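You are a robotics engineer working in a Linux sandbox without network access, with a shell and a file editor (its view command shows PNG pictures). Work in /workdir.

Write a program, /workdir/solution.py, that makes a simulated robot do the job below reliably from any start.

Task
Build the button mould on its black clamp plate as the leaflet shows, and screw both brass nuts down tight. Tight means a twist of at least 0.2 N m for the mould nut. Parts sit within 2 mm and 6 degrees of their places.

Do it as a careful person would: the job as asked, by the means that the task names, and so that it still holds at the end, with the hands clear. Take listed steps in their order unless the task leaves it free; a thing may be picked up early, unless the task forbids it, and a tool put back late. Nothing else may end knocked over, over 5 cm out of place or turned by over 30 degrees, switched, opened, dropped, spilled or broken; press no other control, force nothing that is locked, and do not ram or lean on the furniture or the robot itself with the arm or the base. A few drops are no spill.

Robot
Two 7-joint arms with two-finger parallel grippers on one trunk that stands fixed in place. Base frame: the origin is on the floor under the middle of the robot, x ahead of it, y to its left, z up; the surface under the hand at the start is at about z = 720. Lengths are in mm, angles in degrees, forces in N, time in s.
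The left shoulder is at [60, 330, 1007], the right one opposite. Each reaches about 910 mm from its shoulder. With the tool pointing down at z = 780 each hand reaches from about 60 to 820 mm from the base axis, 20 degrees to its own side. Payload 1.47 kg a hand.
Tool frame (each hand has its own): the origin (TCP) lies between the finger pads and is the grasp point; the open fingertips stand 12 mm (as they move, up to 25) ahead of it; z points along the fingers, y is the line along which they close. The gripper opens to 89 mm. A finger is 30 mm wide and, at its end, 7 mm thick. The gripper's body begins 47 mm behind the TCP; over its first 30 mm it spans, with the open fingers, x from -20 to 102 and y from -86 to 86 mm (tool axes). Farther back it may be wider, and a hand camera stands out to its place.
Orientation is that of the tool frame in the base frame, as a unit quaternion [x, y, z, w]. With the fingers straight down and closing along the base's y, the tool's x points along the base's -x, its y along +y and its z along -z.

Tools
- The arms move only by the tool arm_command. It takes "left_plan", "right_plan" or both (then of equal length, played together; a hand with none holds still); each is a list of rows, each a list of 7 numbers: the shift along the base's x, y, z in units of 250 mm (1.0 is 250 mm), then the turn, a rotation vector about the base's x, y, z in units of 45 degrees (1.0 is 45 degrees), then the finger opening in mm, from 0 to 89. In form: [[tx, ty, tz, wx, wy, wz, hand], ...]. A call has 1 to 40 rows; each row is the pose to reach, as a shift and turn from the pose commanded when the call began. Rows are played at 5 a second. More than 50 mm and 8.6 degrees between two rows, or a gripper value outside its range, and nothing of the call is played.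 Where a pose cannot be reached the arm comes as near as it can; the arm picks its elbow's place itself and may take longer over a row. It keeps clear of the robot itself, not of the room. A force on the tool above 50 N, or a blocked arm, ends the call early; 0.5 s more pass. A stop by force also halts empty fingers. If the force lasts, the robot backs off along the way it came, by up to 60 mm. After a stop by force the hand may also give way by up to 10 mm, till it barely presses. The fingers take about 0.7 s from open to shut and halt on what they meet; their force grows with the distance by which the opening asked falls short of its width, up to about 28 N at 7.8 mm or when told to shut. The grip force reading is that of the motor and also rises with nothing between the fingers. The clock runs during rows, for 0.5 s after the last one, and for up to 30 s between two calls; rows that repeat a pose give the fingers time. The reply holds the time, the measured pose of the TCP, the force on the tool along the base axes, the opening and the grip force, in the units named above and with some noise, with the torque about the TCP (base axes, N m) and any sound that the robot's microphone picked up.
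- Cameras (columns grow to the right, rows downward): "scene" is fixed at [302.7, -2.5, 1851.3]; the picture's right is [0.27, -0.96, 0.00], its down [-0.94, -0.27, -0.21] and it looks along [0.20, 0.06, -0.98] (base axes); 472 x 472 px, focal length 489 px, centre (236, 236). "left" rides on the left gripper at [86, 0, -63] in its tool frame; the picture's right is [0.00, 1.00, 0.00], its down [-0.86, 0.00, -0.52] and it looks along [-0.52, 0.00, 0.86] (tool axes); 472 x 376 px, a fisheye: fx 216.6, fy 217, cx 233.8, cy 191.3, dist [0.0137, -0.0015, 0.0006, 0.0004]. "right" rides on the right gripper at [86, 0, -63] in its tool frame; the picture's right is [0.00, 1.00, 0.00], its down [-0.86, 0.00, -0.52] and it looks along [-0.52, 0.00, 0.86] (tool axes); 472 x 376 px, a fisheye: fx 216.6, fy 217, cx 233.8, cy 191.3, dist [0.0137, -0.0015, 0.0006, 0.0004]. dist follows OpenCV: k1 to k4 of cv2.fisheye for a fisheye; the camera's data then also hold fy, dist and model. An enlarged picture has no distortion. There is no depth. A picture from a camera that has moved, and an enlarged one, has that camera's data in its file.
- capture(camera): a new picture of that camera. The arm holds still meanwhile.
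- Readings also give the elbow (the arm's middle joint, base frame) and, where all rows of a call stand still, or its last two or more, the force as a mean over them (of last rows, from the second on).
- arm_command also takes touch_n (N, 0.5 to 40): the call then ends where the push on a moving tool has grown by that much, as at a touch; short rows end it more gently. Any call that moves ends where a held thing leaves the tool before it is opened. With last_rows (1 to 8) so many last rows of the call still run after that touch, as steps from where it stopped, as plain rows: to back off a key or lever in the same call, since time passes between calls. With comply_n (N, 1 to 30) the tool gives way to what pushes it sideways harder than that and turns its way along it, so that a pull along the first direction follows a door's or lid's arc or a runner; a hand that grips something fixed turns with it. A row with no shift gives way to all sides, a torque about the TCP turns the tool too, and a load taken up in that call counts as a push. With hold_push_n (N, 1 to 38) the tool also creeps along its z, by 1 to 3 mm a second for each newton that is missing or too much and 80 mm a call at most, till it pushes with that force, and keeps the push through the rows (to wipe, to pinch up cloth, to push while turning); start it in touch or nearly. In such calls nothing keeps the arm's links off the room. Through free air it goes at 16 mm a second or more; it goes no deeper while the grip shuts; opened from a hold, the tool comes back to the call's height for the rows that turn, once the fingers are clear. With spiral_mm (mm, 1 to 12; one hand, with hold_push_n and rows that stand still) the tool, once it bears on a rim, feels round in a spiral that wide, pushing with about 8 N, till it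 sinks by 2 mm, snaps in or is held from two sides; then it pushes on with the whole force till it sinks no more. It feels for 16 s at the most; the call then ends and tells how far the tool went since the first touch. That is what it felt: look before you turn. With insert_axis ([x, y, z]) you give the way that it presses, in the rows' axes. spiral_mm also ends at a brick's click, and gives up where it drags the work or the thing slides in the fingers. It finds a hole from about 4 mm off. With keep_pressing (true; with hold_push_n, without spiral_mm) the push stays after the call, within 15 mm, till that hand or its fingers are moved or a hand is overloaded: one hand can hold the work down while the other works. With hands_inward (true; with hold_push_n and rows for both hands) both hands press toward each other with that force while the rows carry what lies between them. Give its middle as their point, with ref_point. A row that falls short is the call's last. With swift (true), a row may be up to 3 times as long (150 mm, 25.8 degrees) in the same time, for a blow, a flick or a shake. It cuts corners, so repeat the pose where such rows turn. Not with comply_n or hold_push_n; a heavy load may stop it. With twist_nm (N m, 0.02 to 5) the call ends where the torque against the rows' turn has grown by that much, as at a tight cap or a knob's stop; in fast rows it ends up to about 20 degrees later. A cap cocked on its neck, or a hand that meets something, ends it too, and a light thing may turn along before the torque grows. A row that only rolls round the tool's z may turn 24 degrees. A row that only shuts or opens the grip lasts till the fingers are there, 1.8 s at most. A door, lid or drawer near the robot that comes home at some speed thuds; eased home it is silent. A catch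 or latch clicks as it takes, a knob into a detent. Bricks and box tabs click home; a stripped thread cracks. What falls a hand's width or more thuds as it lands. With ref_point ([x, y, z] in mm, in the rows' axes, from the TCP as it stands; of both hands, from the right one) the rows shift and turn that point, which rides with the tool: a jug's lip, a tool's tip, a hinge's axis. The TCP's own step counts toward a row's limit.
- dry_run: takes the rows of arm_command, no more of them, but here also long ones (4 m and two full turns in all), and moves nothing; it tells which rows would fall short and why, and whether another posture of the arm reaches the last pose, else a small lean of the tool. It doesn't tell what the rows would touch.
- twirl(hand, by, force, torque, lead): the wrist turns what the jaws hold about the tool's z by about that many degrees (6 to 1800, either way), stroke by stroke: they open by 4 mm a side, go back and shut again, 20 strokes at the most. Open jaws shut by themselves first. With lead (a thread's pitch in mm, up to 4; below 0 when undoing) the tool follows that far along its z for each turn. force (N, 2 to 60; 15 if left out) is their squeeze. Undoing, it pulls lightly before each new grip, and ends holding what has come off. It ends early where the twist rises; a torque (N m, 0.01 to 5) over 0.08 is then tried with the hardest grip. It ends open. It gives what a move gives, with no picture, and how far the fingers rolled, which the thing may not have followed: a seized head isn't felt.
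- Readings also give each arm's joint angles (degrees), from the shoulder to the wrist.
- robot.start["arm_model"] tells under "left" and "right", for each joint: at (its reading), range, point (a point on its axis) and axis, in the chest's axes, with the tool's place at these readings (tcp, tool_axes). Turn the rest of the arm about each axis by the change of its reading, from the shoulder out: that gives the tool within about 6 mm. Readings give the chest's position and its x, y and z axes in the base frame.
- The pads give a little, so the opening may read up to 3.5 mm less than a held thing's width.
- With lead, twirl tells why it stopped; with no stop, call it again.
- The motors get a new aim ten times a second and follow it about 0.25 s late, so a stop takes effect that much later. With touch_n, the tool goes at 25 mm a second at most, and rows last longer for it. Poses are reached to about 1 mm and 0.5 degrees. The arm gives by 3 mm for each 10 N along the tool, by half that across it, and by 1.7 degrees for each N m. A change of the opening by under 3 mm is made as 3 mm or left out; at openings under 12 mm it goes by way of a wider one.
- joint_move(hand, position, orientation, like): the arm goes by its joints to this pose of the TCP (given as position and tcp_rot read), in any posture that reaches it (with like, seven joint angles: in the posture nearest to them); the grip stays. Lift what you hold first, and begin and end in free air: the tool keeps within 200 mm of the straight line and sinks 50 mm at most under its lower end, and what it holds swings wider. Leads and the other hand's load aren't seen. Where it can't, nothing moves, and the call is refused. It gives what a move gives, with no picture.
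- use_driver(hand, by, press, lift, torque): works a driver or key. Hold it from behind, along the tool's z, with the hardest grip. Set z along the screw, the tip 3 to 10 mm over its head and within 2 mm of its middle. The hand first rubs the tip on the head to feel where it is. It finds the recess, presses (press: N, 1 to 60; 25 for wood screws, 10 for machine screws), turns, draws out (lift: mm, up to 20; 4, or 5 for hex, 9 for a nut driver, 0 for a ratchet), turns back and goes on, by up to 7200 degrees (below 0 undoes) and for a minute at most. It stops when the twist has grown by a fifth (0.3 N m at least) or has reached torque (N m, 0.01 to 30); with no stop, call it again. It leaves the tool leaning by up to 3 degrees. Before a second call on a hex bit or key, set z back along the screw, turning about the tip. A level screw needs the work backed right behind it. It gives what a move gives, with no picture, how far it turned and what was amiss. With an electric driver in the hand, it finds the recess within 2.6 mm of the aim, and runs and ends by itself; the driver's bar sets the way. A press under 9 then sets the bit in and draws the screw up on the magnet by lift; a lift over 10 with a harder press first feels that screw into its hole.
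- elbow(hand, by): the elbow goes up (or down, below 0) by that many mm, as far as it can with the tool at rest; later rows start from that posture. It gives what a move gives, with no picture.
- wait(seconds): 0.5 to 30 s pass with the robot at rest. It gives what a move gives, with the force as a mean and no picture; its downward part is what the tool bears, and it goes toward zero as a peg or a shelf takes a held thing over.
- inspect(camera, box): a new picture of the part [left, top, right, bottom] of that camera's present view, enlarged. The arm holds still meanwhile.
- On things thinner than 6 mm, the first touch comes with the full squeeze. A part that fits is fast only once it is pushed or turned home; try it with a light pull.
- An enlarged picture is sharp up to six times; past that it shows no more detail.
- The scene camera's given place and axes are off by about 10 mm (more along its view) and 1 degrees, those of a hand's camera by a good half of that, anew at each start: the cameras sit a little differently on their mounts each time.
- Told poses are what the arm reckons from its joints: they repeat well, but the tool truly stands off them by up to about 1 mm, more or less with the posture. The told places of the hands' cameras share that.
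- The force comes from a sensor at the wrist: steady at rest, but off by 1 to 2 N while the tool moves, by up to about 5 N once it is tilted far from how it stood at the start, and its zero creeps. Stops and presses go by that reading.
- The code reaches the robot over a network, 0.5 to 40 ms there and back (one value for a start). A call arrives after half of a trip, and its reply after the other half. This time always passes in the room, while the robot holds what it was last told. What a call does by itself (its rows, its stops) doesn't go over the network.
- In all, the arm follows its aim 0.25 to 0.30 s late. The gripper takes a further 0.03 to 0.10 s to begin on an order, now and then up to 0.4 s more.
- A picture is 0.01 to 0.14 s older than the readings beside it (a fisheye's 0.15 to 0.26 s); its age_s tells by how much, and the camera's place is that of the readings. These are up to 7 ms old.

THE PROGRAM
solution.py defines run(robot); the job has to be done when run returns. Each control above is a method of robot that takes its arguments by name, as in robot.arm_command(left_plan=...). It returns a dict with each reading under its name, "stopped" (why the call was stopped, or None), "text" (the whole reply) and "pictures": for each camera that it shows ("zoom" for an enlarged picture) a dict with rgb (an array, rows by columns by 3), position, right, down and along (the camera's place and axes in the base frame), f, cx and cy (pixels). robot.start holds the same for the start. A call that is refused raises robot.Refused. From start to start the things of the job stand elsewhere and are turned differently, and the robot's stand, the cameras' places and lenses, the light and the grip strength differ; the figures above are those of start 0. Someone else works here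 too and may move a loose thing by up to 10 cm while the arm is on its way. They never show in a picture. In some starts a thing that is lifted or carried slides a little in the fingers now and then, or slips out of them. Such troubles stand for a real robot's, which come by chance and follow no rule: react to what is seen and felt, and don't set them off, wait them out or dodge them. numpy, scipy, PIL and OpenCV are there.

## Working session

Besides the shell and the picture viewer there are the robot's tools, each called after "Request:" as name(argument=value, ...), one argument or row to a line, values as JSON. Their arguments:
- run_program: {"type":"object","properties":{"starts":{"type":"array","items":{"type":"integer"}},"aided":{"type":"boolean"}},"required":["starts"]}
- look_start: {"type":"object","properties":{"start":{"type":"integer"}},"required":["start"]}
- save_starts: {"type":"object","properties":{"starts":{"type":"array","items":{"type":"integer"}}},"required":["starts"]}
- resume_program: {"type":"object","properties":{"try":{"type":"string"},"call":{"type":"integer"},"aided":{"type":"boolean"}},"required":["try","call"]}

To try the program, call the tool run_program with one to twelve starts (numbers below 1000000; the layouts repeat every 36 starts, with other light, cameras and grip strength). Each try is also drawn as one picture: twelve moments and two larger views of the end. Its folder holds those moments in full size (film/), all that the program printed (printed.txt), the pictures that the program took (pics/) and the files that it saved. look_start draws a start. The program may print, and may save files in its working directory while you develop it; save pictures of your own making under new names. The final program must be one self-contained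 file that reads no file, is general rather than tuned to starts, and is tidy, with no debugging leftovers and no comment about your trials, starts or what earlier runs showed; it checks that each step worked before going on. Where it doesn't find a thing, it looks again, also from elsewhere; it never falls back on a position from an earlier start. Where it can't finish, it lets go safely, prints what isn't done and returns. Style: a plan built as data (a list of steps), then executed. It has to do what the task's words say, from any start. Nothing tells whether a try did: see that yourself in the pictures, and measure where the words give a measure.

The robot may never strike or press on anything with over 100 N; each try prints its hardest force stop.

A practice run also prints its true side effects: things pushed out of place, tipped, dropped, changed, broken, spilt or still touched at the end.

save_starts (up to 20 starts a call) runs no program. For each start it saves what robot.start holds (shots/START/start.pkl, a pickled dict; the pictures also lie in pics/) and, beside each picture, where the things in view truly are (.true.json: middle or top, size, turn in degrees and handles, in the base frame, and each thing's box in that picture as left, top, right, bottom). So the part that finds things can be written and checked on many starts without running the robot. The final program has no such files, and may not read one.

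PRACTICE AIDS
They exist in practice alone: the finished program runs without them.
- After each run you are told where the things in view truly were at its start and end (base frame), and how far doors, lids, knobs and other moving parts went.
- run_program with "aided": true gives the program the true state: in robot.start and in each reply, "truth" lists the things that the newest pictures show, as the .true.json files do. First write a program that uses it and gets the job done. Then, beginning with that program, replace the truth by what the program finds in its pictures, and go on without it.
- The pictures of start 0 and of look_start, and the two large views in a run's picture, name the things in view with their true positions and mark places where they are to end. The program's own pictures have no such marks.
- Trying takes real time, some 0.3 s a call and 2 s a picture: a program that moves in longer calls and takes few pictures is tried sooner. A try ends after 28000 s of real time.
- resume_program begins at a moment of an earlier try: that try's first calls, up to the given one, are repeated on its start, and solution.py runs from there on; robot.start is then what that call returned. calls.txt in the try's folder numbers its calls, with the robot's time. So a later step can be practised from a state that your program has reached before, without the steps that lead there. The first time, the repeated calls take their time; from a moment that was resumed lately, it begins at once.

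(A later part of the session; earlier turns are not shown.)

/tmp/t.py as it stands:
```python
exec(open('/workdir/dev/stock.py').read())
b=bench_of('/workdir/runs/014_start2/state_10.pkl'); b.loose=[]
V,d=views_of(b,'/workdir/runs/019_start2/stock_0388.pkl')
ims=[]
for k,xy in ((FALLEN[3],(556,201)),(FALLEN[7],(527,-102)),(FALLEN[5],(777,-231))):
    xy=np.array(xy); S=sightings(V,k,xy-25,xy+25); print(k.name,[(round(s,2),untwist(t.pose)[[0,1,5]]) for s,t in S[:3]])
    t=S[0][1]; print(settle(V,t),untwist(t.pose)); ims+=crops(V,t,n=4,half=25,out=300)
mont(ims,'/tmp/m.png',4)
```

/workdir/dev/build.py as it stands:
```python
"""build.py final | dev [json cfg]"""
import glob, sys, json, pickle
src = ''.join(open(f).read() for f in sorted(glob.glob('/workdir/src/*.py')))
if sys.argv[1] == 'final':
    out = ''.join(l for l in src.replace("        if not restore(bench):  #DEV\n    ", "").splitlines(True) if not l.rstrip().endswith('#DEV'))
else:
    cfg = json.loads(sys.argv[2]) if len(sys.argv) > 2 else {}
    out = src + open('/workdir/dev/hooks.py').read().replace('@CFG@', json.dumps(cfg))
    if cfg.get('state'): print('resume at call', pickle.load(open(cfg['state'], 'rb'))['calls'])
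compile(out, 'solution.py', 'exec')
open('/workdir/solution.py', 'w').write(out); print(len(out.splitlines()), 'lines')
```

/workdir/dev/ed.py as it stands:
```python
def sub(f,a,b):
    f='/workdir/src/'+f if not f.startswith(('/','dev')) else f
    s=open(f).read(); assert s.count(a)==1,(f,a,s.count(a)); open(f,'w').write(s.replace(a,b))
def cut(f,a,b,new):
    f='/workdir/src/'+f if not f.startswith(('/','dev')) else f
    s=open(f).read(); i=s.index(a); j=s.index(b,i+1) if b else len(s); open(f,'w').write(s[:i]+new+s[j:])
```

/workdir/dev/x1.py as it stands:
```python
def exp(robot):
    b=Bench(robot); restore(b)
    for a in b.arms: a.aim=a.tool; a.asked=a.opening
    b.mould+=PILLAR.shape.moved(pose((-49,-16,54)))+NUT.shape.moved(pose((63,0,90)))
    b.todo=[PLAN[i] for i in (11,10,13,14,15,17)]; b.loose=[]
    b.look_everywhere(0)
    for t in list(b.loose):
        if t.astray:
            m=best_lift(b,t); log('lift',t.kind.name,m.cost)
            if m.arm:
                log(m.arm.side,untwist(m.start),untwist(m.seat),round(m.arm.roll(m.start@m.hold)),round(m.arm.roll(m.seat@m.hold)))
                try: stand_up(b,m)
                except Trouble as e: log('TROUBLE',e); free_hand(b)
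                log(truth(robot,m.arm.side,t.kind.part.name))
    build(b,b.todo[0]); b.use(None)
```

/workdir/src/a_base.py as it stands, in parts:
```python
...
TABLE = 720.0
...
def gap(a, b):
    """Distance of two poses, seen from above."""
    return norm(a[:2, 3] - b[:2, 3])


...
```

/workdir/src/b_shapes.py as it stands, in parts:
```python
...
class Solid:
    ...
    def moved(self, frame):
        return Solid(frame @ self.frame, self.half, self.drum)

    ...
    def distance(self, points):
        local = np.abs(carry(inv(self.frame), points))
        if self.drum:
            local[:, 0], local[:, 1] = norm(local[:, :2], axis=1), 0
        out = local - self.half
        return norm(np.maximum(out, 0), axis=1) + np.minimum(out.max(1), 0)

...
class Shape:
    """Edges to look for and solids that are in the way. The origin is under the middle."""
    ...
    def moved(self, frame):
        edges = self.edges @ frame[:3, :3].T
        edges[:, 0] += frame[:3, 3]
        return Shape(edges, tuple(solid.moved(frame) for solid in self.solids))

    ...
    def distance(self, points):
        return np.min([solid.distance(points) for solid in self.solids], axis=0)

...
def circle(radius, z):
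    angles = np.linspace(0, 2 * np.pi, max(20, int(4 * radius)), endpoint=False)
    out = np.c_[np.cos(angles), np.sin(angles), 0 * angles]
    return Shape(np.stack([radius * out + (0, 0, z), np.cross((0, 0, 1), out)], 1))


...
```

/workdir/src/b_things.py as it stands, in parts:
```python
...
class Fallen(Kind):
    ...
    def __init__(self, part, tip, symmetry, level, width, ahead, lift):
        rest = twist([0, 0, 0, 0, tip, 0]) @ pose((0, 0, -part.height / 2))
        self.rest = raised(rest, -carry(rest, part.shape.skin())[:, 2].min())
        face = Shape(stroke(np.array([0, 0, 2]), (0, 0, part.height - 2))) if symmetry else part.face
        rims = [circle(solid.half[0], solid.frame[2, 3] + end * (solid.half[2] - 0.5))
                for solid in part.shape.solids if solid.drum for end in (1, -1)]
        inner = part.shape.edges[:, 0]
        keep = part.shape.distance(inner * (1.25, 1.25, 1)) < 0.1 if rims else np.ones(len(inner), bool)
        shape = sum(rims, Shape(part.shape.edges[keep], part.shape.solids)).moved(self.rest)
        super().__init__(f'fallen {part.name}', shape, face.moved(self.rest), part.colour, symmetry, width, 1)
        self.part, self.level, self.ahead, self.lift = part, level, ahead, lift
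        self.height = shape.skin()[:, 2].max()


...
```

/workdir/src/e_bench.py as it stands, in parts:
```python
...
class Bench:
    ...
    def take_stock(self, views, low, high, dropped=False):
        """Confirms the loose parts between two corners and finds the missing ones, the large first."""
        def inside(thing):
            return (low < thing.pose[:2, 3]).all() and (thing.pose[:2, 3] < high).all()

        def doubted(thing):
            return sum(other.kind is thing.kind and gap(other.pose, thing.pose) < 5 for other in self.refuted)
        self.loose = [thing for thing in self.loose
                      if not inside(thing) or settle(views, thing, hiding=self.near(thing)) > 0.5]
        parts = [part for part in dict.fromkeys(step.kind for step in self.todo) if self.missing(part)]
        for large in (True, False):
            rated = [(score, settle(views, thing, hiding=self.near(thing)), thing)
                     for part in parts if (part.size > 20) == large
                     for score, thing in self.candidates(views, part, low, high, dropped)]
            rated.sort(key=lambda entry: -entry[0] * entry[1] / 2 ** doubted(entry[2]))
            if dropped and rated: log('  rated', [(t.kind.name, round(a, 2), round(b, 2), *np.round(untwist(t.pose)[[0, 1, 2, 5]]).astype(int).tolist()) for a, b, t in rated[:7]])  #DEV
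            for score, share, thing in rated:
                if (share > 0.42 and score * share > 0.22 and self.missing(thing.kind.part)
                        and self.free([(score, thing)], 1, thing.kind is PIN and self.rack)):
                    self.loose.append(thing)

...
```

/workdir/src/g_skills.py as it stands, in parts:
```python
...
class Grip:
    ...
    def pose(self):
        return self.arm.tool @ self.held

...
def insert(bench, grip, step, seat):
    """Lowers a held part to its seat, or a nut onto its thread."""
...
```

View /tmp/m.png

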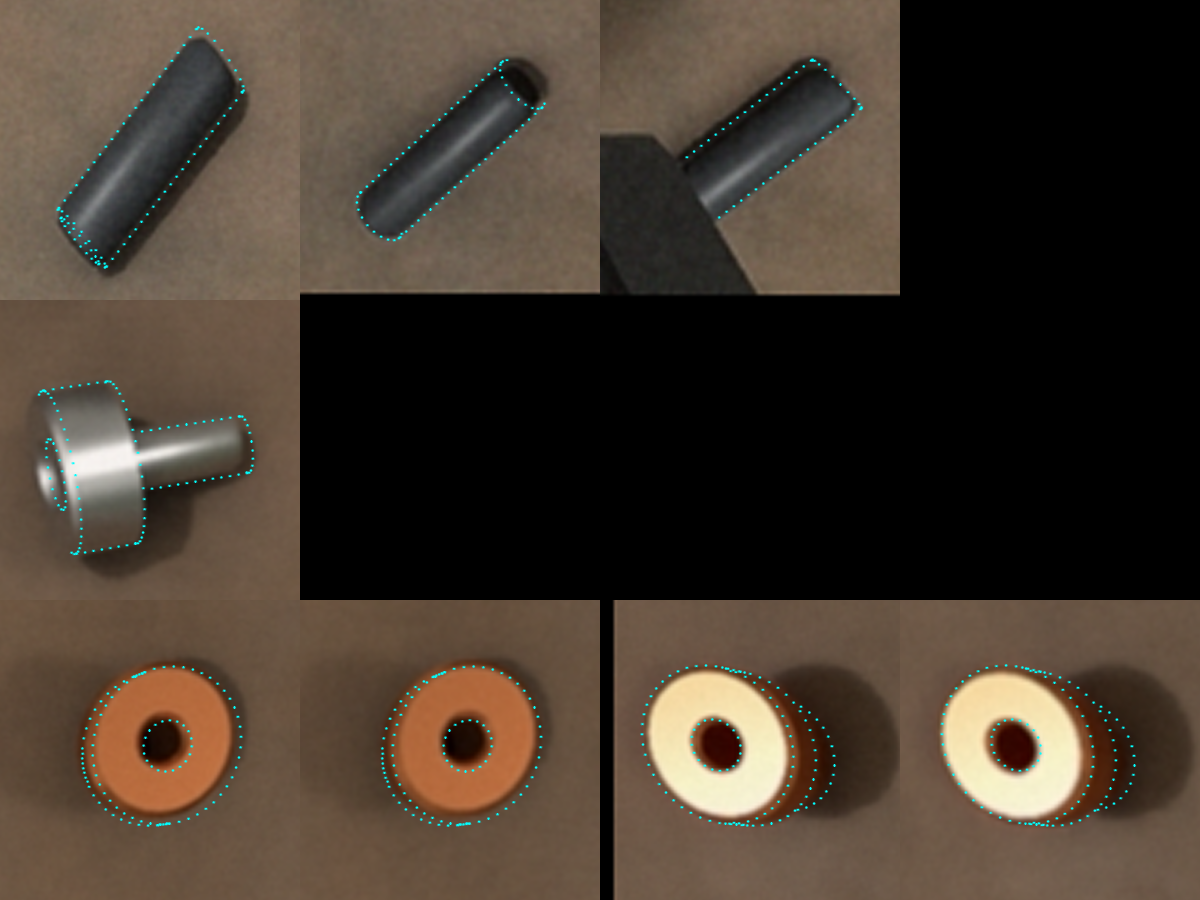

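```bash
cd /workdir; cat > /tmp/e7.py <<'E'
import sys; sys.path.insert(0,'/workdir/dev')
from ed import *
cut('b_things.py', "        rims = [circle(", "        super().__init__", '''        rims = [circle(solid.half[0] - inward, solid.frame[2, 3] + end * (solid.half[2] - back))
                for solid in part.shape.solids if solid.drum for end in (1, -1) for inward, back in ((0, .9), (.9, 0))]
        bores = part.shape.distance(part.shape.edges[:, 0] * (1.4, 1.4, 1)) < 0.1
        shape = sum(rims, Shape(part.shape.edges[bores | (not rims)], part.shape.solids)).moved(self.rest)
''')
sub('e_bench.py', '''        def doubted(thing):
            return sum(other.kind is thing.kind and gap(other.pose, thing.pose) < 5 for other in self.refuted)
''', '''        def merit(score, share, thing):
            doubts = sum(other.kind is thing.kind and gap(other.pose, thing.pose) < 5 for other in self.refuted)
            return score * share ** 2 / 2 ** (2 * doubts + (thing.pose[2, 3] > TABLE + 6))
''')
sub('e_bench.py', "rated.sort(key=lambda entry: -entry[0] * entry[1] / 2 ** doubted(entry[2]))", "rated.sort(key=lambda entry: -merit(*entry))")
sub('e_bench.py', "score * share > 0.22 and", "score * share > 0.18 and")
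E
python /tmp/e7.py; python /tmp/t.py; sed -i "s/if t.astray:/if t.kind is not t.kind.part:/" dev/x1.py
python dev/build.py dev '{"state":"/workdir/runs/014_start2/state_10.pkl","exp":"/workdir/dev/x1.py"}'
```

```text
fallen guide pillar [(0.39, array([556.  , 201.  , 135.42]))]
0.691838618535085 [556.38 200.73 720.     0.     0.   134.84]
fallen sprue bush [(0.38, array([ 527.  , -105.  ,  101.16])), (0.06, array([ 530. , -116. ,  -81.8])), (0.05, array([ 542.  ,  -92.  , -152.62]))]
0.5366001209921355 [ 527.28 -102.81  720.      0.      0.    103.83]
fallen core insert [(0.65, array([ 778., -232.,    0.])), (0.05, array([ 778., -248.,    0.]))]
0.5644361971643184 [ 777.45 -232.2   720.      0.      0.      0.  ]
resume at call 345
1490 lines
```

Request:
resume_program(
  try="016_start2",
  call=512,
  aided=true,
)

```text
start 2: the program ran to its end; ended at 3072 s after 1183 calls; force stops 0; side effects: none; picture: runs/020_start2/film.png
truly, at the start (base frame, mm): ejector plate middle [341.0, 48.0, 725.0], turned 178.0 degrees; retainer plate middle [524.0, 405.0, 725.0], turned 15.0 degrees; core plate middle [629.0, 237.0, 729.0], turned -91.0 degrees; cavity plate middle [609.0, -319.0, 731.0], turned -11.0 degrees; riser block middle [768.0, 174.0, 738.0], turned 164.0 degrees; ejector pin middle [735.0, 82.0, 754.0], turned -90.0 degrees; return spring middle [685.0, -186.0, 728.0], turned 30.0 degrees; core insert middle [427.0, -146.0, 730.0], turned -15.0 degrees; guide pillar middle [511.0, 261.0, 738.0], turned -36.0 degrees; riser block middle [708.0, 321.0, 738.0], turned -88.0 degrees; ejector pin middle [735.0, 34.0, 754.0], turned -90.0 degrees; return spring middle [559.0, 343.0, 728.0], turned -100.0 degrees; core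 insert middle [756.0, -193.0, 730.0], turned -155.0 degrees; guide pillar middle [571.0, 186.0, 738.0], turned -45.0 degrees; sprue bush middle [530.0, -113.0, 737.0], turned -11.0 degrees; locating ring middle [608.0, -193.0, 725.0], turned -73.0 degrees
truly, at the end (base frame, mm): ejector plate middle [610.0, 0.0, 739.0], turned 90.0 degrees; retainer plate middle [610.0, 0.0, 749.0], turned -90.0 degrees; core plate middle [610.0, 1.0, 779.0], turned -90.0 degrees; cavity plate middle [612.0, -313.0, 731.0], turned -17.0 degrees; riser block middle [610.0, 63.0, 752.0], turned 90.0 degrees; core insert middle [610.0, 17.0, 790.0], turned 16.0 degrees; guide pillar middle [627.0, -49.0, 792.0], turned 25.0 degrees; riser block middle [611.0, -63.0, 752.0], turned -90.0 degrees; ejector pin middle [610.0, -17.0, 770.0], turned -121.0 degrees; core insert middle [378.0, -7.0, 731.0], turned -30.0 degrees; guide pillar middle [460.0, -15.0, 738.0], turned 71.0 degrees; sprue bush middle [540.0, -94.0, 731.0], turned 20.0 degrees; locating ring middle [606.0, -184.0, 725.0], turned -73.0 degrees; mould nut middle [610.0, 63.0, 816.0], turned 35.0 degrees; mould nut middle [498.0, 58.0, 727.0], turned -42.0 degrees
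Trouble with the guide pillar: no hand can get at the guide pillar.
Trouble with the guide pillar: no hand can get at the guide pillar.
Trouble with the guide pillar: no hand can get at the guide pillar.
Trouble with the guide pillar: no hand can get at the guide pillar.
Trouble with the guide pillar: no hand can get at the guide pillar.
Trouble with the guide pillar: no hand can get at the guide pillar.
Trouble with the guide pillar: no hand can get at the guide pillar.
Trouble with the guide pillar: no hand can get at the guide pillar.
Trouble with the guide pillar: no hand can get at the guide pillar.
EXC Trouble('the guide pillar could not be fitted')
```

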